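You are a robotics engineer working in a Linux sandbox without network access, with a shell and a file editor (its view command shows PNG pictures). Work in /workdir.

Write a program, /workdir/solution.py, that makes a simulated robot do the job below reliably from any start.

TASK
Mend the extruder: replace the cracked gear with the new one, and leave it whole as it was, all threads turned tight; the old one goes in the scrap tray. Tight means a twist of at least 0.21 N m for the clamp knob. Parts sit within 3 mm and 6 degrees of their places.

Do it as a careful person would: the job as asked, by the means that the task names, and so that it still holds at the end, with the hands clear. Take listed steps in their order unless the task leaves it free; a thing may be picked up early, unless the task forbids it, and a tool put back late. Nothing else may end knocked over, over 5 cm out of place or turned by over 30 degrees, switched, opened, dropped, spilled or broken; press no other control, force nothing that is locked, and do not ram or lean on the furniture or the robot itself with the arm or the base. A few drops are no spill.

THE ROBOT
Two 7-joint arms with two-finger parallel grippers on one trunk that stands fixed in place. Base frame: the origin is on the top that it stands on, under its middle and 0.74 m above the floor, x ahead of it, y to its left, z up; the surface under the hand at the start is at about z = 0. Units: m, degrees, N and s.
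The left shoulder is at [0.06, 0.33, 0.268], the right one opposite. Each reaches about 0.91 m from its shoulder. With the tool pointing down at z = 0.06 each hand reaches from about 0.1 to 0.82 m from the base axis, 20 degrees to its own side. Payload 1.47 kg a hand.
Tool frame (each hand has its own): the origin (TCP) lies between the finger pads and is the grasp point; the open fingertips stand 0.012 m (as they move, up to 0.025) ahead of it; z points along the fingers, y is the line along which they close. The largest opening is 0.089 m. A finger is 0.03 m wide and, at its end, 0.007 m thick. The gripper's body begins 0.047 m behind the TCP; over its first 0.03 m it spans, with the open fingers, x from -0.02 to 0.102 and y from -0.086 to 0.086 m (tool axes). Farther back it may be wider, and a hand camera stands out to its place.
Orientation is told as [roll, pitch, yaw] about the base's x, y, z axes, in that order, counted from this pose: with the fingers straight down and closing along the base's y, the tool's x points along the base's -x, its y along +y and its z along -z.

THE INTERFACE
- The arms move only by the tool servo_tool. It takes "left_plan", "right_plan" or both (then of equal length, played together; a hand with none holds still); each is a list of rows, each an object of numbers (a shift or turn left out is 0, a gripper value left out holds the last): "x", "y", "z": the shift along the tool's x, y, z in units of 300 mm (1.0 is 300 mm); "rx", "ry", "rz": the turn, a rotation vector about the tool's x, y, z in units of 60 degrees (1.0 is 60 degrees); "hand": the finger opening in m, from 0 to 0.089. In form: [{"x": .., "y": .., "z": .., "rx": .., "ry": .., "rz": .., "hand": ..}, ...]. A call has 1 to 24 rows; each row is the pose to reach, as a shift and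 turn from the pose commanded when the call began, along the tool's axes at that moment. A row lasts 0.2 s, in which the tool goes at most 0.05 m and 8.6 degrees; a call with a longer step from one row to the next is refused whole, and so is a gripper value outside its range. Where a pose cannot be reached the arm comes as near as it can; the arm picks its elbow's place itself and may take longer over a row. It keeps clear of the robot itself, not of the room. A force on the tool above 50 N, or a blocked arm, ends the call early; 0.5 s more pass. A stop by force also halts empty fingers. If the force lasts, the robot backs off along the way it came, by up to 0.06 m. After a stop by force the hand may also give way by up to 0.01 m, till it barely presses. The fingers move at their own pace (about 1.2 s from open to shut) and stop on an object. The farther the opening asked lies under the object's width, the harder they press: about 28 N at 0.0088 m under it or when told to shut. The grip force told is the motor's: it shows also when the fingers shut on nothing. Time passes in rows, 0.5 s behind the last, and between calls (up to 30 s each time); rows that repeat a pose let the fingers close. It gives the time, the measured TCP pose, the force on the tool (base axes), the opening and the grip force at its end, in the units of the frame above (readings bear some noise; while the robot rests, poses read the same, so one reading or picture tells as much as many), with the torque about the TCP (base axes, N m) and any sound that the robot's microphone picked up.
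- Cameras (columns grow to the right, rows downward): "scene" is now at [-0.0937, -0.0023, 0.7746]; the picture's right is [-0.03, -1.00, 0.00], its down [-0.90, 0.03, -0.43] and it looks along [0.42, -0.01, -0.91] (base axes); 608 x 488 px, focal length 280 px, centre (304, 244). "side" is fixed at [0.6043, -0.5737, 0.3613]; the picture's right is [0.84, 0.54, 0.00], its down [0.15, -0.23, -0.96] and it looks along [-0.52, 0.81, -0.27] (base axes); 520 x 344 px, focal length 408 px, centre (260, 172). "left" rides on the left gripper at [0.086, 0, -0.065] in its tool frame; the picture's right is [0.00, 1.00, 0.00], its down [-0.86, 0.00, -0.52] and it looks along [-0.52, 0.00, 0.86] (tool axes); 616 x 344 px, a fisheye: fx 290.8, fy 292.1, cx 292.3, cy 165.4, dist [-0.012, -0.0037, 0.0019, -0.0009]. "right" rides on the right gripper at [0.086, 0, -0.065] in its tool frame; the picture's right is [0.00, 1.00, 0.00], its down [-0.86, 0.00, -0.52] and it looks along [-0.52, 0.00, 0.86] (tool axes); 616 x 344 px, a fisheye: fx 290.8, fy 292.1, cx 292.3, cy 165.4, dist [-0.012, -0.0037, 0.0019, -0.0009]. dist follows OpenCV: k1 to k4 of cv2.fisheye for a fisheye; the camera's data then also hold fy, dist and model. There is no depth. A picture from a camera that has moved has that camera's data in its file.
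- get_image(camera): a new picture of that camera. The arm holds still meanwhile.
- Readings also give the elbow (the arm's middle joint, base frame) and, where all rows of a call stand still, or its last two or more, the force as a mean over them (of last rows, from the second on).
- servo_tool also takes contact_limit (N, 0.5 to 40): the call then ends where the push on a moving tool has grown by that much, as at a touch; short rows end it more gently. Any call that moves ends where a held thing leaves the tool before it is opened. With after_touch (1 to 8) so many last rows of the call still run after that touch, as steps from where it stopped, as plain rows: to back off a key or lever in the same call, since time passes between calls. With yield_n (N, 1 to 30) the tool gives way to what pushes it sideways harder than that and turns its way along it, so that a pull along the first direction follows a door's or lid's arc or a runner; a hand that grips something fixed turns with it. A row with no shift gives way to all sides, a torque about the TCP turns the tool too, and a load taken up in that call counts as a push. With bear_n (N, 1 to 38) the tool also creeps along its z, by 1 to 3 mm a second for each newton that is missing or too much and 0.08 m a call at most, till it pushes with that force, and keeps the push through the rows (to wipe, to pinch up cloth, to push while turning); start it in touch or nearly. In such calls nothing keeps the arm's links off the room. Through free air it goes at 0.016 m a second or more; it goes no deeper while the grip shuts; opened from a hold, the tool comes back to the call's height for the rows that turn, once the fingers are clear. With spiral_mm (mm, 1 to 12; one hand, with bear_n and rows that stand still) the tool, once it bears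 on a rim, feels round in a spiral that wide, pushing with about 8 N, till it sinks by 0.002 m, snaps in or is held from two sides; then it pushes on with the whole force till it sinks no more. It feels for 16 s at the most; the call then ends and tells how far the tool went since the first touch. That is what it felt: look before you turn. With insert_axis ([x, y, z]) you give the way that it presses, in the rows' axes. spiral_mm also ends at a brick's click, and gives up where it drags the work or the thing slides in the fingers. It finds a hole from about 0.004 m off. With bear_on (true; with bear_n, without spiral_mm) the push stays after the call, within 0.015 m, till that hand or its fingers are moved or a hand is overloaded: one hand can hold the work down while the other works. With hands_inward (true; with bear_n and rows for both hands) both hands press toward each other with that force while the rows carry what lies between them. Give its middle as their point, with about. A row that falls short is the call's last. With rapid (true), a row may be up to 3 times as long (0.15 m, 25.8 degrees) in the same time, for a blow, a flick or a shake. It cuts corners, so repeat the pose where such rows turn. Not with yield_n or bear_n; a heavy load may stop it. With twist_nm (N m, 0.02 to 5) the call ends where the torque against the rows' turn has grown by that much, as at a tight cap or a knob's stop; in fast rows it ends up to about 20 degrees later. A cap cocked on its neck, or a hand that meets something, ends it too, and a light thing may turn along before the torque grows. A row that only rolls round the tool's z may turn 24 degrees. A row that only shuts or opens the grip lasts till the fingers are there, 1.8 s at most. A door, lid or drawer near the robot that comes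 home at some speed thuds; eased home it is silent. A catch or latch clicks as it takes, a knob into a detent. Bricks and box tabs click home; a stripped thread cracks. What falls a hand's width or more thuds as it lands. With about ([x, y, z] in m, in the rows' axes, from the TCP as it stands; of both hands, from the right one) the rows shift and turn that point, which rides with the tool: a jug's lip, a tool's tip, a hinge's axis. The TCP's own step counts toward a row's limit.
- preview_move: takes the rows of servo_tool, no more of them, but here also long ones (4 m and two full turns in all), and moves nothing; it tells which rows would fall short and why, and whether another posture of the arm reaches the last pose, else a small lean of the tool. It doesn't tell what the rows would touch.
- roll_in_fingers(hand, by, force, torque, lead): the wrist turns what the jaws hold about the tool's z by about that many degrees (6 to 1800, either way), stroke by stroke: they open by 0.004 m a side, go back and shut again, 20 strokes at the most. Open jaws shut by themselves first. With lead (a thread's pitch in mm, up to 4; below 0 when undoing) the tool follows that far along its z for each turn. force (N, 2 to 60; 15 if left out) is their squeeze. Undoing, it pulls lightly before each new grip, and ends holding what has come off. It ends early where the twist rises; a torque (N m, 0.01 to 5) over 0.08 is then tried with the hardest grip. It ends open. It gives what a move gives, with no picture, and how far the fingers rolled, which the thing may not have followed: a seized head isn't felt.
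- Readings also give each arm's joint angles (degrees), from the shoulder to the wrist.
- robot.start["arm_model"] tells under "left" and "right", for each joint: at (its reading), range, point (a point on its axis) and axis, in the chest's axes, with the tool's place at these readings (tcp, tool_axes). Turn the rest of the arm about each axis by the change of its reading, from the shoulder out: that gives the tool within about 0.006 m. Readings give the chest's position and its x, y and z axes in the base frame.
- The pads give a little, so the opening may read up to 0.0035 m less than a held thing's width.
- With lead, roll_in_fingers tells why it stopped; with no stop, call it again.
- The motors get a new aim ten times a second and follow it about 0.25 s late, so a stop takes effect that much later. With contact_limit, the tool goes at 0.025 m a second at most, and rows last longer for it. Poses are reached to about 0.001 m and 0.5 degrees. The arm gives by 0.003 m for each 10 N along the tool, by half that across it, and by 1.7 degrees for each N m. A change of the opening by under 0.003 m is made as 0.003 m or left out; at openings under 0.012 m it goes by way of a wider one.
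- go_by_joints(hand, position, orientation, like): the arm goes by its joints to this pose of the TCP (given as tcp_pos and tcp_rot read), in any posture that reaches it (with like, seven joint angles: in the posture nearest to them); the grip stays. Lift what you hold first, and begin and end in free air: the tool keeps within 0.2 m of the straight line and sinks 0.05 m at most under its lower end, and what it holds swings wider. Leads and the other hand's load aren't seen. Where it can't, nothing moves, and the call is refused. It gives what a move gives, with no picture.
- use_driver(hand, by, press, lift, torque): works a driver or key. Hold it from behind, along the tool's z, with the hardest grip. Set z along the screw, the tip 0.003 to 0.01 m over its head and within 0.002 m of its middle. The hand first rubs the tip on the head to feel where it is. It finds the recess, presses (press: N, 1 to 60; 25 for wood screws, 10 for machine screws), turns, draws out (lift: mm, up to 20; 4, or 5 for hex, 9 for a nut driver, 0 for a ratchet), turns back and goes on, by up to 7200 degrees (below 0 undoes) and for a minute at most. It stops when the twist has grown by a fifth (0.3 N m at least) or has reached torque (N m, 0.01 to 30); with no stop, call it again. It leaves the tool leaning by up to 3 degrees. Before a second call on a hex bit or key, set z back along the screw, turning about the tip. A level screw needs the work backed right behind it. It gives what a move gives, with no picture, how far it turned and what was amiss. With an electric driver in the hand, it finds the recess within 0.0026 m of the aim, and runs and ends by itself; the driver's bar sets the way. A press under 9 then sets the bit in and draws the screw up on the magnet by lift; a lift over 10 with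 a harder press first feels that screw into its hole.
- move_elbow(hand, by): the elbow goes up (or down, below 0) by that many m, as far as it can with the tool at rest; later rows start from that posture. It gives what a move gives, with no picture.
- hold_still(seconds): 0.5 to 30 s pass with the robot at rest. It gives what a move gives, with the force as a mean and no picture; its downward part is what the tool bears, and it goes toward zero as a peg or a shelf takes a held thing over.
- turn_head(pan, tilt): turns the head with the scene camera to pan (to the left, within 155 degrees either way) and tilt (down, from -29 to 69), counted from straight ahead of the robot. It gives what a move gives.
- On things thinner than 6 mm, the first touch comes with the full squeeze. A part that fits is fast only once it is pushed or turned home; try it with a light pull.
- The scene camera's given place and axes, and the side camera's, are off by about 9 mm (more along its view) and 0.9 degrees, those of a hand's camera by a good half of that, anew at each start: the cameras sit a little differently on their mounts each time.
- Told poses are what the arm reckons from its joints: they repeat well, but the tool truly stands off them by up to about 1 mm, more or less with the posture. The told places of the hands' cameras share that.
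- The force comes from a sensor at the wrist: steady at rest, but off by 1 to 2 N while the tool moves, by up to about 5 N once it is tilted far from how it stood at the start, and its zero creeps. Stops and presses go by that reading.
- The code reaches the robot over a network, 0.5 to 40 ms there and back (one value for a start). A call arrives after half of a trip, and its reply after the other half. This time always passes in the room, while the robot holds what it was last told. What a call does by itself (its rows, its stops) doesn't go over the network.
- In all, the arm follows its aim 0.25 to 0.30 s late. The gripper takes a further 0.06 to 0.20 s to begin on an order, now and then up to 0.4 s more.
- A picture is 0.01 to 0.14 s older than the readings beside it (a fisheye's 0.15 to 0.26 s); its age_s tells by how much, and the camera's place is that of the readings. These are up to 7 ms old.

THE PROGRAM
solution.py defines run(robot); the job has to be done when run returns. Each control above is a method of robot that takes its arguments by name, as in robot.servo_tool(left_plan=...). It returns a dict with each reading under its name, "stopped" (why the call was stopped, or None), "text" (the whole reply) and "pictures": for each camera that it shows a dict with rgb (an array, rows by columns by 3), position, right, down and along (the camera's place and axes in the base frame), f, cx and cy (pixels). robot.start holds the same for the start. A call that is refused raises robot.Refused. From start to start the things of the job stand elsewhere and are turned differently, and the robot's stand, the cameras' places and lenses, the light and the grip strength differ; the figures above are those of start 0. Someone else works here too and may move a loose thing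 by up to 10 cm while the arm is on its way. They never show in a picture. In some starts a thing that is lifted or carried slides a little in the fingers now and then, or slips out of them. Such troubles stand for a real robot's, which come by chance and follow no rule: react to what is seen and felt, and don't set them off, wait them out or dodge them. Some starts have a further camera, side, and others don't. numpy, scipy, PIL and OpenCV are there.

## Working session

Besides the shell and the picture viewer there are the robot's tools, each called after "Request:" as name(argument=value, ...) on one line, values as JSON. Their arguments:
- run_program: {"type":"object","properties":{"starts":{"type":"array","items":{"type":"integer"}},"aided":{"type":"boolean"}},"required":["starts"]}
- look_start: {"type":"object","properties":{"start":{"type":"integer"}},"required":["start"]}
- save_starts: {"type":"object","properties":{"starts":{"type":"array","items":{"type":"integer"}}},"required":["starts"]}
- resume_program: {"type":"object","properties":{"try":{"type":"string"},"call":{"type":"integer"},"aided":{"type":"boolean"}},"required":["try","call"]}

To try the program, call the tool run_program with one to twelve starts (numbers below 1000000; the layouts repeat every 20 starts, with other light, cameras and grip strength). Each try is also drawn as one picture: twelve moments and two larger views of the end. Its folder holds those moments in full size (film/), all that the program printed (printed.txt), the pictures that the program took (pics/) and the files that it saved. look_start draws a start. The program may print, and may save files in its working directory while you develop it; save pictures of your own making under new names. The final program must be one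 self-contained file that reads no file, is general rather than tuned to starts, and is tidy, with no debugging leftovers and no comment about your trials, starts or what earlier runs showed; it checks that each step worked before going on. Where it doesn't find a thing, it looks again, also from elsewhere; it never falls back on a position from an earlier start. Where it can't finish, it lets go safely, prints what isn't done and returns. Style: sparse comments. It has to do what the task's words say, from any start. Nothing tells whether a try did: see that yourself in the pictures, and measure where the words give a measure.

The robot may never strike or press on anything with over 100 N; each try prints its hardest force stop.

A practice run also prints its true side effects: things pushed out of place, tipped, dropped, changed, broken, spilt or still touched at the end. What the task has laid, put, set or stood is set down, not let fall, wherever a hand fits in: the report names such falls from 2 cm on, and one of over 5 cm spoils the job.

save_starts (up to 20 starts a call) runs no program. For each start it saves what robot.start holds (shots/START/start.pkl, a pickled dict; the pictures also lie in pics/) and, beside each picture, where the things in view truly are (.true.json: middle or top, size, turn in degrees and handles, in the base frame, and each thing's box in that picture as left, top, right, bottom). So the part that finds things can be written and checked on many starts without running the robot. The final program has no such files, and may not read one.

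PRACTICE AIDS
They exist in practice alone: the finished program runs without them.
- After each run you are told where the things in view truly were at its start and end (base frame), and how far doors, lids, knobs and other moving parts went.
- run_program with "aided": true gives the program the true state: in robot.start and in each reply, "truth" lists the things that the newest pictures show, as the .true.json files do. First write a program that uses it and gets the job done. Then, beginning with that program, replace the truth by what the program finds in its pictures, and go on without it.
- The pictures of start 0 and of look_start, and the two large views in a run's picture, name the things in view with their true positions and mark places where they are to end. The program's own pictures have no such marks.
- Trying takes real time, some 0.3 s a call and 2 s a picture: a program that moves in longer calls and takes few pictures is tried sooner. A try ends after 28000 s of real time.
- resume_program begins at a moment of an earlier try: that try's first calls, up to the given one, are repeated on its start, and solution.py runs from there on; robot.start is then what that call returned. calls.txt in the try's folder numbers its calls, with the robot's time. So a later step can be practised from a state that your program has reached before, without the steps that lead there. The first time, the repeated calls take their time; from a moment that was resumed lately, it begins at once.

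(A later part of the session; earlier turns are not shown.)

```bash
cd /workdir && sed -n 1,520p p2.py
```

```text
# ---------------------------------------------------------------- arms

class Link:
    """Calls the robot and keeps its latest readings."""

    def __init__(self, robot):
        self.robot, self.readings = robot, dict(robot.start)

    def __call__(self, control, **arguments):
        try:
            reply = getattr(self.robot, control)(**arguments)
        except self.robot.Refused as refusal:
            raise Hitch(f"{control} was refused: {refusal}")
        self.readings.update(reply)
        return reply


class Arm:
    """Moves one hand in the base frame. Its yaw is unwrapped, so that it follows the wrist's last joint."""

    def __init__(self, link, side):
        self.link, self.side = link, side
        self.sign = 1 if side == "left" else -1
        self.shoulder = np.array([0.06, 0.33 * self.sign, 0.268])
        self.mount, self.bias = np.zeros(6), np.zeros(3)
        self.parked = False
        self.part = self.held = self.width = None
        self.adopt_readings()

    def read(self, name):
        return self.link.readings[f"{self.side}_{name}"]

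    @property
    def tool(self):
        roll, pitch, yaw = self.read("tcp_rot")
        return Pose(self.bias + self.read("tcp_pos"), tool_axes(yaw, pitch, roll))

    @property
    def at(self):
        return self.aim.at

    def adopt_readings(self):
        self.aim = self.tool
        _, self.pitch, yaw = self.read("tcp_rot")
        wound = self.mid_yaw(self.at) + self.sign * self.read("joint angles")[6]
        self.yaw = wound + wrap(yaw - wound)

    def mid_yaw(self, point):
        return bearing(point - self.shoulder) + 180 * self.sign

    def unwrapped(self, yaw, point):
        return self.mid_yaw(point) + wrap(yaw - self.mid_yaw(point))

    def yaws(self, point, step=10):
        return self.mid_yaw(point) + np.arange(-WRIST_SWING, WRIST_SWING + 1, step)

    def ease(self, *points):
        """Above zero if all the points are within easy reach; under STRAINED if one is out of reach."""
        return min(min(r - EASY_REACH[0], 4 * (EASY_REACH[1] - r)) for r in (apart(p, self.shoulder) for p in points))

    def play(self, poses, yaw, pitch, **guards):
        """Runs through the poses; False if a guard ended the move early."""
        for first in range(0, len(poses), 24):
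            rows = []
            for pose in poses[first:first + 24]:
                step = self.aim.inverse().carrying(pose)
                values = [*step.at / 0.3, *Rotation.from_matrix(step.axes).as_rotvec(degrees=True) / 60]
                rows.append(dict(zip(("x", "y", "z", "rx", "ry", "rz"), map(float, values))))
            reply = self.link("servo_tool", **{f"{self.side}_plan": rows}, **guards)
            self.aim, self.yaw, self.pitch = pose, yaw, pitch
            short = any("out of reach" in key for key in reply)
            if reply["stopped"] or short or "bear_n" in guards:
                self.adopt_readings()
            elif np.linalg.norm(self.read("force")) < 2.5:
                # Rows count from the commanded pose, which isn't told; this keeps the reckoning from drifting.
                lag = self.aim.inverse().carrying(self.tool)
                self.aim = self.aim.moved(0.3 * np.r_[lag.at, Rotation.from_matrix(lag.axes).as_rotvec(degrees=True)])
            self.check_hold()
            if short or reply["stopped"] and not guards:
                raise Hitch(reply["stopped"] or "a pose was out of reach")
            if reply["stopped"]:
                return False
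        return True

    def move(self, to=None, yaw=None, pitch=0.0, step=0.045, **guards):
        to = self.at if to is None else to
        yaw = self.yaw if yaw is None else yaw
        count = 1 + int(max(np.linalg.norm(to - self.at) / step, np.hypot(yaw - self.yaw, pitch - self.pitch) / 7.5))
        start, goal = np.r_[self.at, self.yaw, self.pitch], np.r_[to, yaw, pitch]
        poses = [Pose(s[:3], tool_axes(*s[3:])) for s in np.linspace(start, goal, count + 1)[1:]]
        return self.play(poses, yaw, pitch, **guards)

    def feel(self, to, force=3.0, step=0.002):
        """Goes slowly and stops at a touch; True if there was none."""
        return self.move(to, pitch=self.pitch, step=step, contact_limit=force)

    def roll(self, by, rise=0.0, pace=22.0, **guards):
        """Turns the hand about its own axis, anticlockwise as seen from above."""
        shares = np.linspace(0, 1, 2 + int(abs(by) / pace))[1:]
        poses = [self.aim.moved(np.array([0, 0, -rise, 0, 0, -by]) * share) for share in shares]
        return self.play(poses, self.yaw + by, self.pitch, **guards)

    def posture(self, point, yaw):
        """Joint angles that keep the arm in one upright plane."""
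        upper, fore = 0.2977, 0.3512
        out, height = apart(point, self.shoulder) - 0.076, point[2] - 0.021
        span = np.hypot(out, height)
        at_shoulder, at_elbow = np.degrees(np.arccos(np.clip(
            [(upper ** 2 + span ** 2 - fore ** 2) / (2 * upper * span),
             (upper ** 2 + fore ** 2 - span ** 2) / (2 * upper * fore)], -1, 1)))
        shoulder, elbow = np.degrees(np.arctan2(out, height)) - at_shoulder - 10.2, 202.9 - at_elbow
        return [-self.sign * bearing(point - self.shoulder), shoulder, 0, elbow, 0, 180 - elbow - shoulder,
                self.sign * (yaw - self.mid_yaw(point))]

    def rise(self, z=TRAVEL):
        if self.at[2] < z - 0.005:
            self.move(level(self.at, z))

    def swing(self, to, yaw, joints):
        reply = self.link("go_by_joints", hand=self.side, position=(to - self.bias).tolist(),
                          orientation=[0.0, 0.0, float(wrap(yaw))], like=list(map(float, joints)))
        self.parked = False
        self.adopt_readings()
        if reply["stopped"]:
            raise Hitch(reply["stopped"])
        self.aim, self.yaw, self.pitch = Pose(to, tool_axes(yaw)), yaw, 0.0

    def travel(self, to, yaw):
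        """Goes up, across by the joints, and down to the pose."""
        self.rise()
        above, yaw = level(to, max(to[2], TRAVEL)), self.unwrapped(yaw, to)
        self.swing(above, yaw, self.posture(above, yaw))
        if to[2] < TRAVEL:
            self.move(to)

    def park(self):
        """Raises the arm out of the way, with the bulge of its shoulder turned back."""
        if not self.parked:
            self.rise()
            self.swing(np.array([0.44, 0.33 * self.sign, 0.56]), 90 * self.sign, [110, 0, -110, 58, 0, 122, -90])
            self.parked = True

    def fingers(self, opening):
        self.part = self.held = None
        if abs(opening - self.read("opening")) > 0.002:
            self.link("servo_tool", **{f"{self.side}_plan": [{"hand": float(opening)}]})

    def grip(self, part, pose, width):
        self.fingers(0.0)
        if abs(self.read("opening") - width) > 0.0025:
            raise Hitch(f"the fingers did not close on the {part.name}")
        self.part, self.held, self.width = part, self.tool.inverse().carrying(pose), width

    @property
    def holding(self):
        return self.part and self.read("opening") > self.width - 0.004

    def check_hold(self):
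        if self.part and not self.holding:
            raise Hitch(f"the {self.part.name} left the fingers")

    def look(self):
        self.link("hold_still", seconds=0.5)
        self.check_hold()
        picture = self.link("get_image", camera=self.side)["pictures"][self.side]
        return View(picture, self.mount, self.bias)


def hand_clearance(points, at, axes, opening):
    """The distance of the points from the hand and from the way it comes along its axis."""
    near = np.linalg.norm(points[:, :2] - at[:2], axis=1) < 0.22
    x, y, z = ((np.vstack([points[near], -UP]) - at) @ axes).T
    boxes = [(-0.015, 0.015, opening / 2, opening / 2 + 0.012, TIPS), (-0.02, 0.02, -1, opening / 2 + 0.042, -0.005),
             (-0.025, 0.025, -1, 0.098, -0.047), (0.0, 0.112, -1, 0.035, -0.047), (-0.055, 0.055, -1, 0.055, -0.077)]
    return min(np.max([back - x, x - front, inner - abs(y), abs(y) - outer, z - tip], 0).min()
               for back, front, inner, outer, tip in boxes)


def roomiest(points, at, yaws, wish, opening):
    """Of these yaws the one that leaves the hand most room among the points, and that room."""
    rooms = [min(hand_clearance(points, at, tool_axes(yaw), opening), 0.03) for yaw in yaws]
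    return max(zip(yaws, rooms), key=lambda choice: choice[1] - 3e-5 * abs(choice[0] - wish))


def distance_to(points, place):
    return np.linalg.norm(points[:, :2] - place[:2], axis=1).min()


# ---------------------------------------------------------------- the job

class Job:
    def __init__(self, robot):
        self.link = Link(robot)
        self.arms = [Arm(self.link, side) for side in ("left", "right")]
        self.where, self.seat = {}, {}
        self.stud = None
        self.fixed = ROBOT
        self.chance = np.random.default_rng(0)

    # ------------------------------------------------------------ room

    def obstacles(self, *but):
        loose = [pose.point(part.points) for part, pose in self.where.items() if part not in (TRAY, *but)]
        walls = (abs(TRAY.points[:, :2]) > np.array(TRAY.half) - MM).any(1)
        return np.vstack([self.fixed, *loose, self.where[TRAY].point(TRAY.points[walls])])

    def use(self, arm):
        if arm is not self.arm:
            self.arm.park()
        self.arm = arm
        return arm

    def use_arm_for(self, *points):
        """Changes to the other arm if these points are awkward for the present one."""
        arm = max(self.arms, key=lambda a: a.ease(*points) + (a is self.arm and a.ease(*points) > 0))
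        if arm.ease(*points) < STRAINED:
            arm = max(self.arms, key=lambda a: a.ease(points[0]))
        return self.use(arm)

    def on_stud(self, part, pose):
        hole = pose.point([-GUARD_OFFSET if part is GUARD else 0, 0, 0])
        return apart(hole, self.stud.at) < 0.004 and pose.at[2] > DECK - 0.004 and pose.lean < 15

    def seated(self, part, pose):
        return np.linalg.norm(pose.at - self.seat[part].at) < 0.0025 and pose.lean < 5

    # ------------------------------------------------------------ looking

    def overview(self, pan=0.0):
        for arm in self.arms:
            arm.park()
        self.link("turn_head", pan=pan, tilt=69.0)
        self.link("hold_still", seconds=0.5)
        return View(self.link("get_image", camera="scene")["pictures"]["scene"])

    def survey(self):
        """Finds the extruder, the tray and the new gear with the head camera."""
        for pan in (0.0, 35.0, -35.0):
            view = self.overview(pan)
            knob, trays = view.knob_on_guard(), view.sightings(TRAY, 0.0)
            if knob and trays:
                break
        else:
            raise Hitch("the extruder and the tray were not both found")
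        self.where = {KNOB: knob, TRAY: Pose(trays[0][0], turned(view.long_way(trays[0][1], TRAY_RIM)))}
        for at, _ in view.sightings(NEW_GEAR, 0.0)[:1]:
            self.where[NEW_GEAR] = Pose(at, np.eye(3))
        others = clutter(view)
        for part, pose in self.where.items():
            reach = 0.14 if part is KNOB else part.radius + 0.03
            others = others[np.linalg.norm(others[:, :2] - pose.at[:2], axis=1) > reach]
        self.fixed = np.vstack([ROBOT, others])

    def calibrate(self, arm):
        """Views the knob and the guard from four sides; that gives the camera's mount and their poses."""
        self.use(arm)
        arm.mount, arm.bias = np.zeros(6), np.zeros(3)

        def look_from(at, turn, aside, z, go):
            yaw = arm.mid_yaw(at) + turn + self.chance.uniform(-10, 10)
            go(clear_of_robot(level(at + tool_axes(yaw)[:, 1] * aside, z)), yaw)
            return arm.look()

        views = [look_from(self.where[KNOB].at, 115, 0.0, TRAVEL, arm.travel)]
        rough = views[0].knob_on_guard()
        if not rough:
            raise Hitch("the knob was not seen on the guard")
        views += [look_from(rough.at, *side, arm.move) for side in ((40, 0.035, 0.165), (-40, -0.04, 0.18), (-115, 0, 0.145))]
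        mount, at = rough_mount(views, KNOB, rough.at)
        things = [(KNOB, Pose(at, rough.axes), spread(2, 2)),
                  (GUARD, Pose(level(at + rough.axes[:, 0] * GUARD_OFFSET, GUARD_SEAT), rough.axes), spread(2, 2, yaw=3))]
        poses, shares, arm.mount = fit(views, things, mount)
        if min(shares) < 0.4:
            raise Hitch("the extruder's outline did not fit")
        return poses

    def measure_extruder(self):
        """Places the stud, and brings both arms to agree on it."""
        places = [pose.at for pose in self.where.values()]
        second, first = sorted(self.arms, key=lambda arm: arm.ease(*places))
        other_knob = self.calibrate(second)[0] if second.ease(self.where[KNOB].at) > STRAINED else None
        knob, guard = self.calibrate(first)
        if other_knob:
            second.bias = knob.at - other_knob.at
        self.stud = Pose(level(knob.at, 0.0), guard.axes)
        gear = Pose(level(knob.at, DECK), guard.axes)
        self.seat = {KNOB: knob, GUARD: guard, OLD_GEAR: gear, NEW_GEAR: gear}
        self.where.update({KNOB: knob, GUARD: guard, OLD_GEAR: gear})
        self.fixed = np.vstack([self.fixed, self.stud.point(EXTRUDER)])

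    def places_to_look(self, part):
        if part in self.where:
            yield self.where[part].at
        for pan in (0.0, 30.0, -30.0):
            for at, _ in self.overview(pan).sightings(part, 0.0)[:2]:
                yield at
        for angle in range(0, 360, 60):
            yield self.stud.at + turned(angle)[:, 0] * 0.13

    def locate(self, part, *then):
        """Measures a part's pose from two sides; the arm is chosen to reach the further places too."""
        for place in self.places_to_look(part):
            for _ in range(3):
                if max(arm.ease(clear_of_robot(place)) for arm in self.arms) < STRAINED:
                    break
                pose, place = self.inspect(part, place, then)
                if pose:
                    self.where[part] = pose
                    return pose
                if place is None:
                    break
        raise GiveUp(f"the {part.name} was not found")

    def inspect(self, part, place, then):
        """The part's pose if it lies about here, else a better place to look at, if there is one."""
        arm = self.use_arm_for(place, *then)
        arm.rise()
        arm.fingers(WIDE_OPEN)
        above = clear_of_robot(level(place, max(HOVER, place[2] + 0.075)))
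        yaws = arm.yaws(above)[4:-4]
        if apart(above, place) > 0.02:
            facing = min(yaws, key=lambda yaw: abs(wrap(yaw - 180)))
        else:
            facing, _ = roomiest(self.obstacles(part), place + UP * part.grip, yaws, arm.yaw, part.width + 0.02)
        facing += self.chance.uniform(-8, 8)
        views = []
        for yaw in sorted((facing - 45, facing + 45), key=lambda y: abs(y - arm.yaw)):
            if views:
                arm.roll(yaw - arm.yaw)
            else:
                arm.travel(above, yaw)
            views.append(arm.look())
        roughs = triangulate(views, part)[:3]
        known = [pose for pose in (self.seat.get(part), self.where.get(part)) if pose and apart(pose.at, place) < 0.04]
        starts = known + [pose for pose in roughs if apart(pose.at, place) < 0.05]
        roughs = [pose for pose in roughs if apart(pose.at, place) < 0.05] or roughs
        pose, share = None, 0.0
        if starts:
            pose, share = best_fit(views, part, starts, spread(3, 3, 3, 10, 10, 0 if part is KNOB else 5))
        if roughs and share < 0.4 and apart(roughs[0].at, place) > 0.02:
            return None, roughs[0].at
        if roughs and roughs[0].at[2] < DECK - 0.01 and (share < 0.75 or pose.lean > 15):
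            toppled, miss = fit_silhouette(views, part, roughs[0])
            if miss < 1.5 and (share < 0.4 or 25 < toppled.lean < 155):
                return toppled, None
        if share >= 0.4:
            return self.interpret(views, part, pose, share), None
        seen = [at for view in views for at, _ in view.sightings(part, 0.0) if apart(at, place) > 0.02]
        return None, seen[0] if seen else None

    def interpret(self, views, part, pose, share):
        """Prefers a level pose where it fits about as well, and tells the part's sides and ends apart."""
        if pose.lean < 15:
            flat = Pose(pose.at, turned(pose.yaw))
            flat, flat_share = best_fit(views, part, [flat], spread(3, 3, 3, yaw=0 if part is KNOB else 5))
            pose = flat if flat_share > 0.75 * share else pose
        if part.round and 0.62 < pose.at[2] / (part.height - 2 * part.middle) < 1.4:
            return pose.moved(spread(z=2 * part.middle / MM, roll=180))
        if pose.lean < 1 and pose.at[2] < 0.0025:
            pose = Pose(level(pose.at, 0.0), pose.axes)
        if part is not GUARD:
            return pose
        if self.seated(GUARD, pose):
            return pose if abs(wrap(self.seat[GUARD].yaw - pose.yaw)) < 90 else pose.moved(spread(yaw=180))
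        return stud_hole_first(views, pose)

    def knob_height(self, expected):
        starts = [Pose(level(self.stud.at, expected + dz), np.eye(3)) for dz in (0, -0.003, 0.003)]
        pose, share = best_fit([self.arm.look()], KNOB, starts, spread(0.2, 0.2, 3))
        if share < 0.4:
            raise Hitch("the knob is not on the stud")
        self.where[KNOB] = pose
        return pose.at[2]

    def measure_hold(self):
        """Finds where the part now sits in the fingers; if it slides, then mostly along them."""
        arm, part = self.arm, self.arm.part
        view = arm.look()
        expected = arm.tool.carrying(arm.held)
        starts = [expected.moved(spread(z=-slide)) for slide in (0, 3, 6, 9)]
        leeway = spread(0.5, 0.5, 3, 1, 1, 5 * (part is not KNOB)) if part.round else spread(2, 0.5, 3, 0.5, 5, 0.5)
        pose, share = best_fit([view], part, starts, leeway)
        if share < 0.15:
            raise Hitch(f"the {part.name} sits badly in the fingers")
        arm.held = arm.tool.inverse().carrying(pose)

    # ------------------------------------------------------------ handling

    def grip_yaws(self, part, pose):
        """The yaws from which the part can be gripped; for the guard, such that the wrist can fit it as well."""
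        arm = self.arm
        if part.round:
            return arm.yaws(pose.at)
        turns = [turn for turn in (0, 180) if all(abs(wrap(end.yaw + turn - arm.mid_yaw(end.at))) < WRIST_LIMIT
                                                  for end in (pose, self.seat[part]))]
        return [arm.unwrapped(pose.yaw + turn, pose.at) for turn in turns or (0, 180)]

    def pick(self, part, pose):
        arm, opening = self.arm, part.width + 0.018
        grip = part.grip - (0.008 if part is GUARD and pose.at[2] > 0.011 else 0)
        at = pose.at + UP * grip
        yaw, room = roomiest(self.obstacles(part), at, self.grip_yaws(part, pose), arm.mid_yaw(self.stud.at), opening)
        if pose.at[2] < DECK - 0.01 and (room < 0.003 or pose.lean > ASKEW):
            (self.set_upright if part.round and pose.lean > 30 else self.drag)(part, pose)
            raise Hitch(f"the {part.name} lay badly")
        arm.travel(level(at, HOVER), yaw)
        arm.fingers(opening)
        if room > 0.008:
            arm.move(at + UP * 0.04)
        elif not arm.feel(at + UP * 0.04):
            raise Hitch(f"something is in the way to the {part.name}")
        pose, share = best_fit([arm.look()], part, [pose], spread(2, 2, 0.3, yaw=0 if part is KNOB else 2))
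        if share < 0.35:
            raise Hitch(f"the {part.name} is no longer where it was")
        self.where[part] = pose
        at = pose.at + UP * grip
        arm.move(at + UP * 0.032, yaw if part.round else yaw + wrap(pose.yaw - yaw, 180))
        if not arm.feel(at, force=5) and arm.at[2] > pose.at[2] + part.grip + 0.003:
            raise Hitch(f"the fingers met something over the {part.name}")
        arm.grip(part, pose, part.width)
        if self.on_stud(part, pose) and not arm.feel(level(at, STUD_TOP + grip + 0.002), force=30):
            raise Hitch(f"the {part.name} did not come off")

    def drag(self, part, pose):
        """Draws a part that can't be gripped where it lies into the open, with the shut fingertips on it."""
        arm, points, middle = self.arm, self.obstacles(part), pose.point(UP * part.middle)
        way = max((turned(angle)[:, 0] * 0.06 for angle in range(0, 360, 15)),
                  key=lambda way: sum(distance_to(points, middle + way * share) for share in (0.2, 0.5, 1)))
        top = pose.point(part.points)[:, 2].max()
        yaw, _ = roomiest(np.vstack([points, points - way]), level(middle, top + TIPS), arm.yaws(middle), arm.yaw, 0)
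        arm.travel(level(middle, HOVER), yaw)
        arm.fingers(0.0)
        if arm.feel(level(middle, TIPS + 0.004), force=4):
            raise Hitch(f"the fingertips missed the {part.name}")
        arm.play([Pose(arm.at + way * share, arm.aim.axes) for share in np.linspace(0, 1, 21)[1:]], yaw, 0.0, bear_n=6)
        self.where[part] = Pose(level(pose.at + way, 0.0), turned(pose.yaw))
        arm.rise()

    def set_upright(self, part, pose):
        """Takes an overturned part to an open place, and grips it there with the hand tilted one way to lay it down
        with the hand tilted the other way."""
        points, middle = self.obstacles(part), pose.point(UP * part.middle)

        def room_to_tilt(arm, place):
            tilted = [tool_axes(arm.mid_yaw(place), tilt) for tilt in TILT_RANGE]
            wrist = place - tilted[0][:, 2] * 0.37
            return min(*(hand_clearance(points, place + UP * TIPS, axes, 0.07) for axes in tilted),
                       distance_to(points, place) - 0.03, 0.45 - apart(wrist, self.stud.at),
                       0.07 - abs(apart(place, arm.shoulder) - 0.45), arm.ease(middle) - STRAINED)

        arm, place = max(product(self.arms, self.spots()), key=lambda choice: room_to_tilt(*choice))
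        mid = arm.mid_yaw(middle)
        facing = mid + np.clip(wrap(bearing(pose.axes[:, 2]) + 180 - mid), -WRIST_LIMIT, WRIST_LIMIT)
        yaws = arm.yaws(middle) if pose.lean > 165 else [facing]
        yaw, room = roomiest(points, level(middle, TIPS), yaws, mid, 2 * part.radius + 0.018)
        if room < 0.003:
            return self.drag(part, pose)
        self.use(arm).travel(level(middle, HOVER), yaw)
        self.grip_rim(part, middle, 0.0)
        self.carry(place, arm.mid_yaw(place))
        self.set_down(place)
        first = float(np.clip(TILT_RANGE[1] - pose.lean, TILT_RANGE[0], 0))
        self.grip_rim(part, level(place, middle[2]), first)
        arm.move(arm.at + UP * 0.025, pitch=first)
        arm.move(pitch=min(first + pose.lean, TILT_RANGE[1]))
        arm.feel(level(arm.at, 0.02), force=4)
        self.let_go()
        arm.move(arm.at + UP * 0.04, pitch=arm.pitch)

    def grip_rim(self, part, middle, tilt):
        arm, sin, cos = self.arm, abs(np.sin(np.radians(tilt))), np.cos(np.radians(tilt))
        across = 0.013 * (middle[2] < 0.009 and tilt < 0)
        along = TIPS + (0.001 + (0.015 - across) * sin - middle[2]) / cos
        at = middle - tool_axes(arm.yaw, tilt) @ [across, 0, along]
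        arm.fingers(2 * part.radius + 0.018)
        arm.move(level(arm.at, at[2] + 0.04))
        arm.move(at + UP * 0.04, pitch=tilt)
        arm.feel(at, force=4)
        arm.grip(part, Pose(level(middle, 0.0), np.eye(3)), 2 * part.radius - MM / 2)

    def hand_for(self, place, yaw):
        """Where the hand has to be, at this yaw, for the held part to be at the place."""
        return place - tool_axes(yaw) @ self.arm.held.at

    def carry(self, place, yaw):
        """Carries the held part over the place; the hand turns only where it is clear of the robot."""
        arm = self.arm
        goal = self.hand_for(level(place, CARRY), yaw)
        arm.rise(goal[2])
        for to, turn in ((clear_of_robot(arm.at), arm.yaw), (clear_of_robot(goal), yaw), (goal, yaw)):
            if apart(to, arm.at) > 0 or turn != arm.yaw:
                arm.move(to, turn)

    def easy_yaw(self, place):
        """The hand's yaw, turned only as far as the wrist needs at this place."""
        mid = self.arm.mid_yaw(place)
        return float(np.clip(self.arm.yaw, mid - WRIST_SWING + TOOTH, mid + WRIST_SWING - TOOTH))

    def let_go(self):
        self.where[self.arm.part] = self.arm.tool.carrying(self.arm.held)
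        self.arm.fingers(self.arm.width + 0.018)

    def set_down(self, place):
        arm = self.arm
        goal = self.hand_for(place, arm.yaw)
        arm.move(goal + UP * 0.04)
        arm.feel(goal - UP * (place[2] + 0.003))
        if arm.at[2] > goal[2] + 0.014:
            self.fixed = np.vstack([self.fixed, level(place, place[2] + 0.03)])
            raise Hitch("the place to set down was not free")
        self.let_go()

    def spots(self):
        return [self.stud.point([0.02, 0, 0]) + turned(angle)[:, 0] * radius
                for radius, angle in product((0.12, 0.14, 0.17, 0.2, 0.24), range(0, 360, 15))]

    def rate(self, place, points):
```

```bash
cd /workdir && sed -n 520,780p p2.py; cat dbg.py exp3.py tr.sh ed.py logs.py
```

```text
    def rate(self, place, points):
        """How well a place among these points suits any part (below zero: badly), and the hand's yaw for it."""
        arm = self.arm
        yaws = [yaw for yaw in self.easy_yaw(place) + np.arange(-90, 91, 30)
                if abs(yaw - arm.mid_yaw(place)) <= WRIST_SWING]
        yaw, room = roomiest(points, place + UP * GUARD.grip, yaws, arm.yaw, GUARD.width + 0.02)
        free = distance_to(points, place) - GUARD.radius
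        lack = min(free - 0.015, room - 0.01, arm.ease(place) - 0.01, place[0] - clear_of_robot(place)[0])
        if lack < 0:
            return lack, place, yaw
        return 1 + 4 * room + min(free, 0.05) - 0.5 * apart(place, self.stud.at) - 3e-4 * abs(yaw - arm.yaw), place, yaw

    def free_spot(self):
        """Where to lay the held part. The guard goes on the knob, so that the fingers can reach past its thin edge."""
        part, knob = self.arm.part, self.where[KNOB]
        if part is GUARD and abs(knob.at[2]) < 0.003 and knob.lean < 3:
            merit, place, yaw = self.rate(level(knob.at, KNOB.height), self.obstacles(GUARD, KNOB))
            if merit > -0.005:
                return place, yaw
        points = self.obstacles(part)
        return max((self.rate(place, points) for place in self.spots()), key=lambda rating: rating[0])[1:]

    def lay_aside(self):
        place, yaw = self.free_spot()
        self.carry(place, yaw)
        self.set_down(place)

    def into_tray(self):
        arm = self.arm
        for _ in range(3):
            place = self.where[TRAY].at
            if arm.ease(place) < STRAINED:
                break
            yaw, _ = roomiest(self.obstacles(OLD_GEAR), place + UP * OLD_GEAR.grip, arm.yaws(place), arm.yaw, 0.04)
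            self.carry(place, yaw)
            arm.move(arm.at + UP * 0.03)
            view = arm.look()
            seen = view.sightings(TRAY, 0.0)
            if not seen:
                break
            rough = Pose(seen[0][0], turned(view.long_way(seen[0][1], TRAY_RIM)))
            self.where[TRAY] = fit([view], [(TRAY, rough, spread(5, 5, yaw=5))])[0][0]
            if apart(self.where[TRAY].at, place) < 0.03:
                place = level(self.where[TRAY].at, TRAY_FLOOR)
                arm.move(self.hand_for(level(place, 0.07), arm.yaw))
                return self.set_down(place)
        self.lay_aside()
        self.locate(TRAY)

    def in_tray(self, pose):
        middle = pose.point(UP * OLD_GEAR.middle)
        if middle[2] > TRAY_RIM + 0.005:
            return False
        x, y, _ = self.locate(TRAY).inverse().point(middle)
        return abs(x) < TRAY.half[0] - 0.015 and abs(y) < TRAY.half[1] - 0.015

    def onto_stud(self):
        """Lowers the held part over the stud, and feels it home if it catches on the way."""
        arm, part = self.arm, self.arm.part
        seat = self.seat[part]
        place = level(seat.at, KNOB_LOOSE) if part is KNOB else seat.at

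        def aligned_yaw():
            turn = seat.yaw - Pose(np.zeros(3), tool_axes(arm.yaw)).carrying(arm.held).yaw
            if part is GUARD:
                return arm.unwrapped(arm.yaw + turn, place)
            return self.easy_yaw(place) + (0 if part is KNOB else wrap(turn + arm.yaw - self.easy_yaw(place), TOOTH))

        self.carry(place, aligned_yaw())
        self.measure_hold()
        goal = self.hand_for(place, aligned_yaw())
        arm.move(level(goal, goal[2] - place[2] + STUD_TOP + 0.005), aligned_yaw())
        arm.feel(goal - UP * 0.003, step=0.001 if part is KNOB else 0.0015)
        sway = 0 if part is KNOB else 1.5 if part is GUARD else TOOTH / 2
        for search in ("yield", "sway", "spiral", "yield", "sway", "spiral"):
            if arm.at[2] < goal[2] + (0.0012 if part is KNOB else 0.003):
                break
            turns = np.sin(np.linspace(0, 2 * np.pi, 17)) * sway if search == "sway" else np.zeros(6)
            guards = {"yield": {"yield_n": 1}, "sway": {}, "spiral": {"spiral_mm": 3}}[search]
            arm.play([arm.aim.moved(spread(yaw=turn)) for turn in turns], arm.yaw, arm.pitch, bear_n=6, **guards)
        else:
            if arm.at[2] > goal[2] + 0.005:
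                raise Hitch(f"the {part.name} did not go on")
        if part is KNOB:
            self.start_thread()
        self.let_go()

    # ------------------------------------------------------------ the thread

    def start_thread(self):
        """Turns the held knob about its own axis while bearing on it."""
        arm = self.arm
        centre = arm.aim.point(arm.held.at)
        for end in (arm.mid_yaw(centre) + 50, arm.mid_yaw(centre) - WRIST_SWING):
            yaws = np.linspace(arm.yaw, end, 2 + int(abs(end - arm.yaw) / 7.8))[1:]
            arm.play([Pose(level(self.hand_for(centre, yaw), arm.at[2]), tool_axes(yaw)) for yaw in yaws],
                     end, 0.0, bear_n=4)

    def take_knob(self, z, side):
        """Turns the open hand to one end of the wrist's swing and grips the knob; returns the knob's height."""
        arm = self.arm
        yaw = arm.mid_yaw(self.stud.at) + side * WRIST_SWING
        if apart(arm.at, self.stud.at) > 0.005 or arm.at[2] > z + KNOB.grip + 0.01:
            arm.travel(level(self.stud.at, z + KNOB.grip + 0.025), yaw)
            arm.fingers(KNOB.width + 0.014)
        else:
            arm.fingers(KNOB.width + 0.014)
            arm.roll(yaw - arm.yaw)
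        z = self.knob_height(z)
        if not arm.feel(level(self.stud.at, z + KNOB.grip), force=8):
            raise Hitch("the fingers met something over the knob")
        arm.grip(KNOB, self.where[KNOB], KNOB.width)
        return z

    def unscrew(self, z):
        """Ends with the knob off the stud and in the fingers."""
        arm, stroke = self.arm, 2 * WRIST_SWING
        for _ in range(20):
            z = self.take_knob(z, -1)
            arm.roll(stroke, PITCH * stroke / 360)
            z += PITCH * stroke / 360
            if z > KNOB_LOOSE - 0.002 and arm.feel(arm.at + UP * 0.006, force=4):
                return
        raise GiveUp("the knob does not come off")

    def screw_down(self, z):
        """Turns the knob down till it meets the guard; one that makes no headway is taken off again."""
        arm, stroke, heights = self.arm, 2 * WRIST_SWING, []
        while len(heights) < 5 or heights[-1] < heights[-5] - PITCH:
            z = self.take_knob(z, 1)
            heights.append(z)
            if z > KNOB_LOOSE - 0.001:
                arm.move(arm.at - UP * MM)
            free = arm.roll(-stroke, -PITCH * stroke / 360, pace=12, twist_nm=0.12)
            if not free and z < KNOB_SEAT + 0.002:
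                return
            z -= PITCH * stroke / 360 * free
        self.unscrew(z)
        raise Hitch("the knob did not take the thread")

    def tighten(self):
        """Turns the knob in small steps till it has borne the torque three times; the fingers may slip on it."""
        arm, highest = self.arm, [0.0] * 3
        self.take_knob(KNOB_SEAT, 1)
        for _ in range(100):
            arm.roll(-2.5)
            highest = sorted(highest + [arm.read("ft_torque")[2]])[1:]
            if highest[0] > TORQUE_SOUGHT:
                break
        self.let_go()
        if highest[0] < TORQUE_ENOUGH:
            raise Hitch("the knob is not tight yet")

    # ------------------------------------------------------------ steps

    def recover(self):
        """Frees the hand after a hitch without letting anything fall."""
        arm = self.arm
        self.link("hold_still", seconds=1.0)
        arm.adopt_readings()
        if arm.holding:
            pose = arm.tool.carrying(arm.held)
            if arm.part is KNOB and self.on_stud(KNOB, pose) and pose.at[2] < STUD_TOP:
                return self.let_go()
            if pose.at[2] < CARRY - 0.005 and not arm.feel(arm.at + UP * (CARRY - pose.at[2]), force=30):
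                return self.let_go()
            return self.lay_aside()
        if arm.part:
            self.where[arm.part] = Pose(level(arm.at, 0.0), np.eye(3))
        arm.fingers(arm.read("opening") + 0.01 * (arm.read("opening") < 0.06))

    def persist(self, attempt):
        """Repeats an attempt until it reports success."""
        hitch = None
        for _ in range(TRIES):
            try:
                if hitch:
                    self.recover()
                hitch = None
                if attempt():
                    return
            except Hitch as error:
                hitch = error
                print(f"Trying again: {error}")
        raise GiveUp(str(hitch or "it did not work in several attempts"))

    def find_extruder(self):
        self.survey()
        self.measure_extruder()
        return True

    def take_off(self, part):
        pose = self.locate(part)
        if pose.at[2] < 0.02:
            return True
        if part is KNOB and self.on_stud(KNOB, pose):
            self.unscrew(pose.at[2])
        else:
            self.pick(part, pose)
        self.lay_aside()

    def scrap_old_gear(self):
        pose = self.locate(OLD_GEAR, self.where[TRAY].at)
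        if self.in_tray(pose):
            return True
        if self.seated(OLD_GEAR, pose):
            self.seat[NEW_GEAR] = Pose(self.seat[NEW_GEAR].at, turned(pose.yaw))
        self.pick(OLD_GEAR, pose)
        self.into_tray()

    def put_on(self, part):
        pose = self.locate(part, self.stud.at)
        if self.on_stud(part, pose) if part is KNOB else self.seated(part, pose):
            return True
        self.pick(part, pose)
        if pose.lean > ASKEW:
            self.lay_aside()
        else:
            self.onto_stud()

    def fasten(self):
        if self.put_on(KNOB):
            self.use_arm_for(self.stud.at)
            self.screw_down(self.where[KNOB].at[2])
            self.tighten()
            return self.seated(KNOB, self.locate(KNOB))

    def steps(self):
        return [("find the extruder", self.find_extruder),
                ("take the knob off", lambda: self.take_off(KNOB)),
                ("take the guard off", lambda: self.take_off(GUARD)),
                ("put the cracked gear in the scrap tray", self.scrap_old_gear),
                ("fit the new gear", lambda: self.put_on(NEW_GEAR)),
                ("put the guard back", lambda: self.put_on(GUARD)),
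                ("screw the knob on tight", self.fasten)]


def run(robot):
    job = Job(robot)
    steps = job.steps()
    try:
        while steps:
            job.persist(steps[0][1])
            steps.pop(0)
        print("The extruder is mended.")
    except GiveUp as why:
        print(f"Stopped: {why}. Not done: {'; '.join(name for name, _ in steps)}.")
    for _ in range(3):
        try:
            job.recover()
            job.arm.rise()
            return
        except (Hitch, GiveUp) as why:
            print(f"The hand is not clear yet: {why}")


# ======== development trace
import pickle as _pk, time as _tm, traceback as _tb
np.set_printoptions(suppress=True, linewidth=200)
_N = {KNOB: "clamp knob", GUARD: "gear guard", OLD_GEAR: "cracked gear", NEW_GEAR: "new gear", TRAY: "scrap tray"}
_LOG, _OUT, _S = [], open("trace.txt", "w"), {"truth": {}, "calls": 0}
def _say(*a):
    print("%3d %5.1f" % (_S["calls"], _S.get("clock", 0)), *a, file=_OUT, flush=True)
_call = Link.__call__
def _c(self, control, **kw):
    r = _call(self, control, **kw); _S["calls"] += 1; _S["clock"] = self.readings["clock"]; _S["link"] = self
    for sd, sg in (("left", 1), ("right", -1)):
        e = self.readings[sd + "_elbow"]
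        if _S["calls"] > 3: _S["elbow" + sd] = max(_S.get("elbow" + sd, 0), sg * e[1]); _S["back"] = min(_S.get("back", 1), e[0])
    if control == "get_image":
        for o in r.get("truth") or []: _S["truth"][o["name"]] = o
        arm = [a for a in _S["job"].arms if a.side == kw["camera"]]
        _LOG.append(dict(pic=r["pictures"][kw["camera"]], truth=r.get("truth"), call=_S["calls"], who=[f.name for f in _tb.extract_stack()][-5:-1],
                         mount=arm[0].mount if arm else None, bias=arm[0].bias if arm else None, read={k: v for k, v in self.readings.items() if k.startswith(kw["camera"])}))
    elif r.get("stopped") and not ({"contact_limit", "twist_nm"} & set(kw)) or "50" in (r.get("stopped") or "")[10:]: _say("STOP", control, r["stopped"][:150])
    if control == "roll_in_fingers": _say("   rolled", r.get("fingers rolled"))
    return r
Link.__call__ = _c
def _err(part, pose):
    o = _S["truth"].get(_N[part])
    s = "%s at %s yaw %.1f lean %.1f" % (part.name, (pose.at * 1000).round(1), pose.yaw, pose.lean)
    if o:
        e = (pose.point(UP * part.height / 2) - o["centre"]) * 1000
        s += " | err %s yaw %.1f tilt %s" % (e.round(1), wrap(pose.yaw - o["yaw"], 15 if part.round else 360), o["tilt"])
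    return s
_fit = fit
def fit(views, things, *a, **k):
    r = _fit(views, things, *a, **k); _S["share"] = np.round(r[1], 2); return r
_sil = fit_silhouette
def fit_silhouette(*a):
    r = _sil(*a); _S["share"] = "sil%.2f" % r[1]; return r
_best = best_fit
def best_fit(*a):
    r = _best(*a); _S["share"] = round(r[1], 2); return r
def _wrap(cls, name, after):
    f = getattr(cls, name)
    def g(self, *a, **k):
        r = f(self, *a, **k); after(self, a, r); return r
    setattr(cls, name, g)
_wrap(Job, "__init__", lambda j, a, r: _S.update(job=j))
_wrap(Job, "calibrate", lambda j, a, r: _say("calib", j.arm.side, (j.arm.mount * [1e3, 1e3, 1e3, 1, 1, 1]).round(2), _S["share"], _err(KNOB, r[0]), _err(GUARD, r[1])))
_wrap(Arm, "park", lambda m, a, r: _say("park", m.side, m.read("joint angles")) if _S.get("pk" + m.side) != m.read("joint angles") and not _S.update({"pk" + m.side: m.read("joint angles")}) else 0)
_wrap(Job, "inspect", lambda j, a, r: _say("inspect", j.arm.side, _S["share"], _err(a[0], r[0]) if r[0] else ("MISS", a[0].name, a[1].round(3), r[1], _S["truth"].get(_N[a[0]]))))
_wrap(Job, "knob_height", lambda j, a, r: _say("   knob z %.1f" % (r * 1000), _S["share"], _S["truth"].get("clamp knob", {}).get("foot_top_z")))
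_wrap(Job, "measure_hold", lambda j, a, r: _say("hold", (j.arm.held.at * 1000).round(1), _S["share"], _err(j.arm.part, j.arm.tool.carrying(j.arm.held))))
_wrap(Arm, "grip", lambda m, a, r: _say("grip", m.read("opening"), m.read("finger_force"), (m.held.at * 1000).round(1), "yaw %.0f" % m.yaw, _S["share"], _err(*a[:2])) if a[0] is not KNOB or a[1].at[2] < 0.05 else 0)
_wrap(Arm, "play", lambda m, a, r: _say("   bear ->", (m.at * 1000).round(1), m.read("force")) if m.part and len(a[0]) in (6, 17) and m.at[2] < 0.14 else 0)
_wrap(Job, "drag", lambda j, a, r: _say("DRAG", a[0].name, (a[1].at * 1000).round(), "->", (j.where[a[0]].at * 1000).round()))
_wrap(Job, "set_upright", lambda j, a, r: _say("UPRIGHT", a[0].name, "lean %.0f" % a[1].lean, "pitch %.0f" % j.arm.pitch, (j.arm.at * 1000).round(), j.arm.read("joint angles")))
_wrap(Job, "let_go", lambda j, a, r: _say("let go at", (j.arm.at * 1000).round(1)))
_roll = Arm.roll
def _r(self, by, *a, **k):
    r = _roll(self, by, *a, **k)
    if by == -2.5: _S.setdefault("tq", []).append("%.2f" % self.read("ft_torque")[2])
    return r
Arm.roll = _r
_wrap(Job, "tighten", lambda j, a, r: _say("TIGHT from", _S["truth"].get("clamp knob", {}).get("yaw"), *_S.pop("tq", [])))
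_hi = Hitch.__init__
def _h(self, *a): _hi(self, *a); _say("HITCH", *a, [f.name for f in _tb.extract_stack()][-6:-1])
Hitch.__init__ = _h
_run = run
def run(robot):
    try: _run(robot)
    finally: _say("elbow out", _S.get("elbowleft"), _S.get("elbowright"), "back", _S.get("back")); _pk.dump(_LOG, open("log.pkl", "wb"))


_carry = Job.carry
def _drop(self, place, yaw):
    arm = self.arm
    if "rng" not in _S: _S["rng"] = np.random.default_rng(int(abs(self.stud.at[0]) * 1e7) % 9973); _S["left"] = {}
    who = [f.name for f in _tb.extract_stack()]
    rng, key = _S["rng"], (arm.part, "onto_stud" in who)
    left = _S["left"].setdefault(key, {GUARD: 2, KNOB: 1, OLD_GEAR: 1, NEW_GEAR: 2}[arm.part])
    if left and "set_upright" not in who and "recover" not in who:
        _S["left"][key] -= 1
        spot = self.stud.point([0.02, 0, 0]) + turned(rng.uniform(0, 360))[:, 0] * rng.uniform(0.02, 0.09)
        _carry(self, clear_of_robot(spot), arm.yaw)
        for o in (arm.width + 0.02, 0.0): self.link("servo_tool", **{arm.side + "_plan": [{"hand": o}]})
        _say("DROPPED", arm.part.name, (self.stud.inverse().point(arm.at) * 1000).round())
        arm.check_hold()
    _carry(self, place, yaw)
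Job.carry = _drop
#!/bin/bash
# usage: tr.sh RUNDIR [from-call] ; compact trace
awk -v n=${2:-0} '$1>=n' runs/$1/trace.txt | grep -vE "park|let go| grip |lay badly|knob z|calib|left the fingers|bear ->|elbow" | sed -E 's/\| err.*(tilt)/| \1/; s/array//g; s/\{.name.*centre.: (\[[^]]*\]).*tilt.: ([0-9]+).*/ \1 tilt \2/; s/([0-9]\.[0-9]{3})[0-9]+/\1/g; s/ +/ /g; s/^ ?([0-9]+) [0-9.]+/\1/' | cut -c1-140
class F:
    def __init__(s, p): s.p, s.s = p, open(p).read()
    def sub(s, a, b):
        assert s.s.count(a) == 1, (s.s.count(a), a)
        s.s = s.s.replace(a, b); s.save()
    def between(s, a, b, new):
        i = s.s.index(a); j = s.s.index(b, i)
        s.s = s.s[:i] + new + s.s[j:]; s.save()
    def save(s): open(s.p, 'w').write(s.s)
import pickle, glob, numpy as np, cv2
def logs(pat):
    for d in sorted(glob.glob('runs/'+pat), key=lambda s:(s.split('_')[0], int(s.split('start')[1]))):
        try: yield d.split('/')[-1], pickle.load(open(d+'/log.pkl','rb'))
        except FileNotFoundError: pass
def pic(r): return r['pictures'][r['side']]
def grid(ims, nc, path='v/a.png'):
    ims=list(ims)
    while len(ims)%nc: ims.append(ims[0]*0)
    cv2.imwrite(path, np.vstack([np.hstack(ims[i:i+nc]) for i in range(0,len(ims),nc)])[:,:,::-1])
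def crop(view, uv, half, s, pts=(), cols=((0,255,255),(255,0,255),(255,255,0)), gain=1.0):
    M=np.array([[s,0,-(uv[0]-half)*s],[0,s,-(uv[1]-half)*s]],float)
    im=cv2.warpAffine((255*(np.clip(view.rgb,0,255)/255)**(1/gain)).astype(np.uint8),M,(int(2*half*s),)*2,flags=cv2.INTER_CUBIC)
    for P,c in zip(pts,cols):
        for p in np.asarray(P).reshape(-1,2):
            q=M@[*p,1]; cv2.circle(im,(int(round(q[0])),int(round(q[1]))),1,c,-1)
    return im
def ring(c,r,z,n=60):
    a=np.linspace(0,2*np.pi,n,endpoint=False); return np.column_stack([c[0]+r*np.cos(a),c[1]+r*np.sin(a),np.full(n,z)])
```

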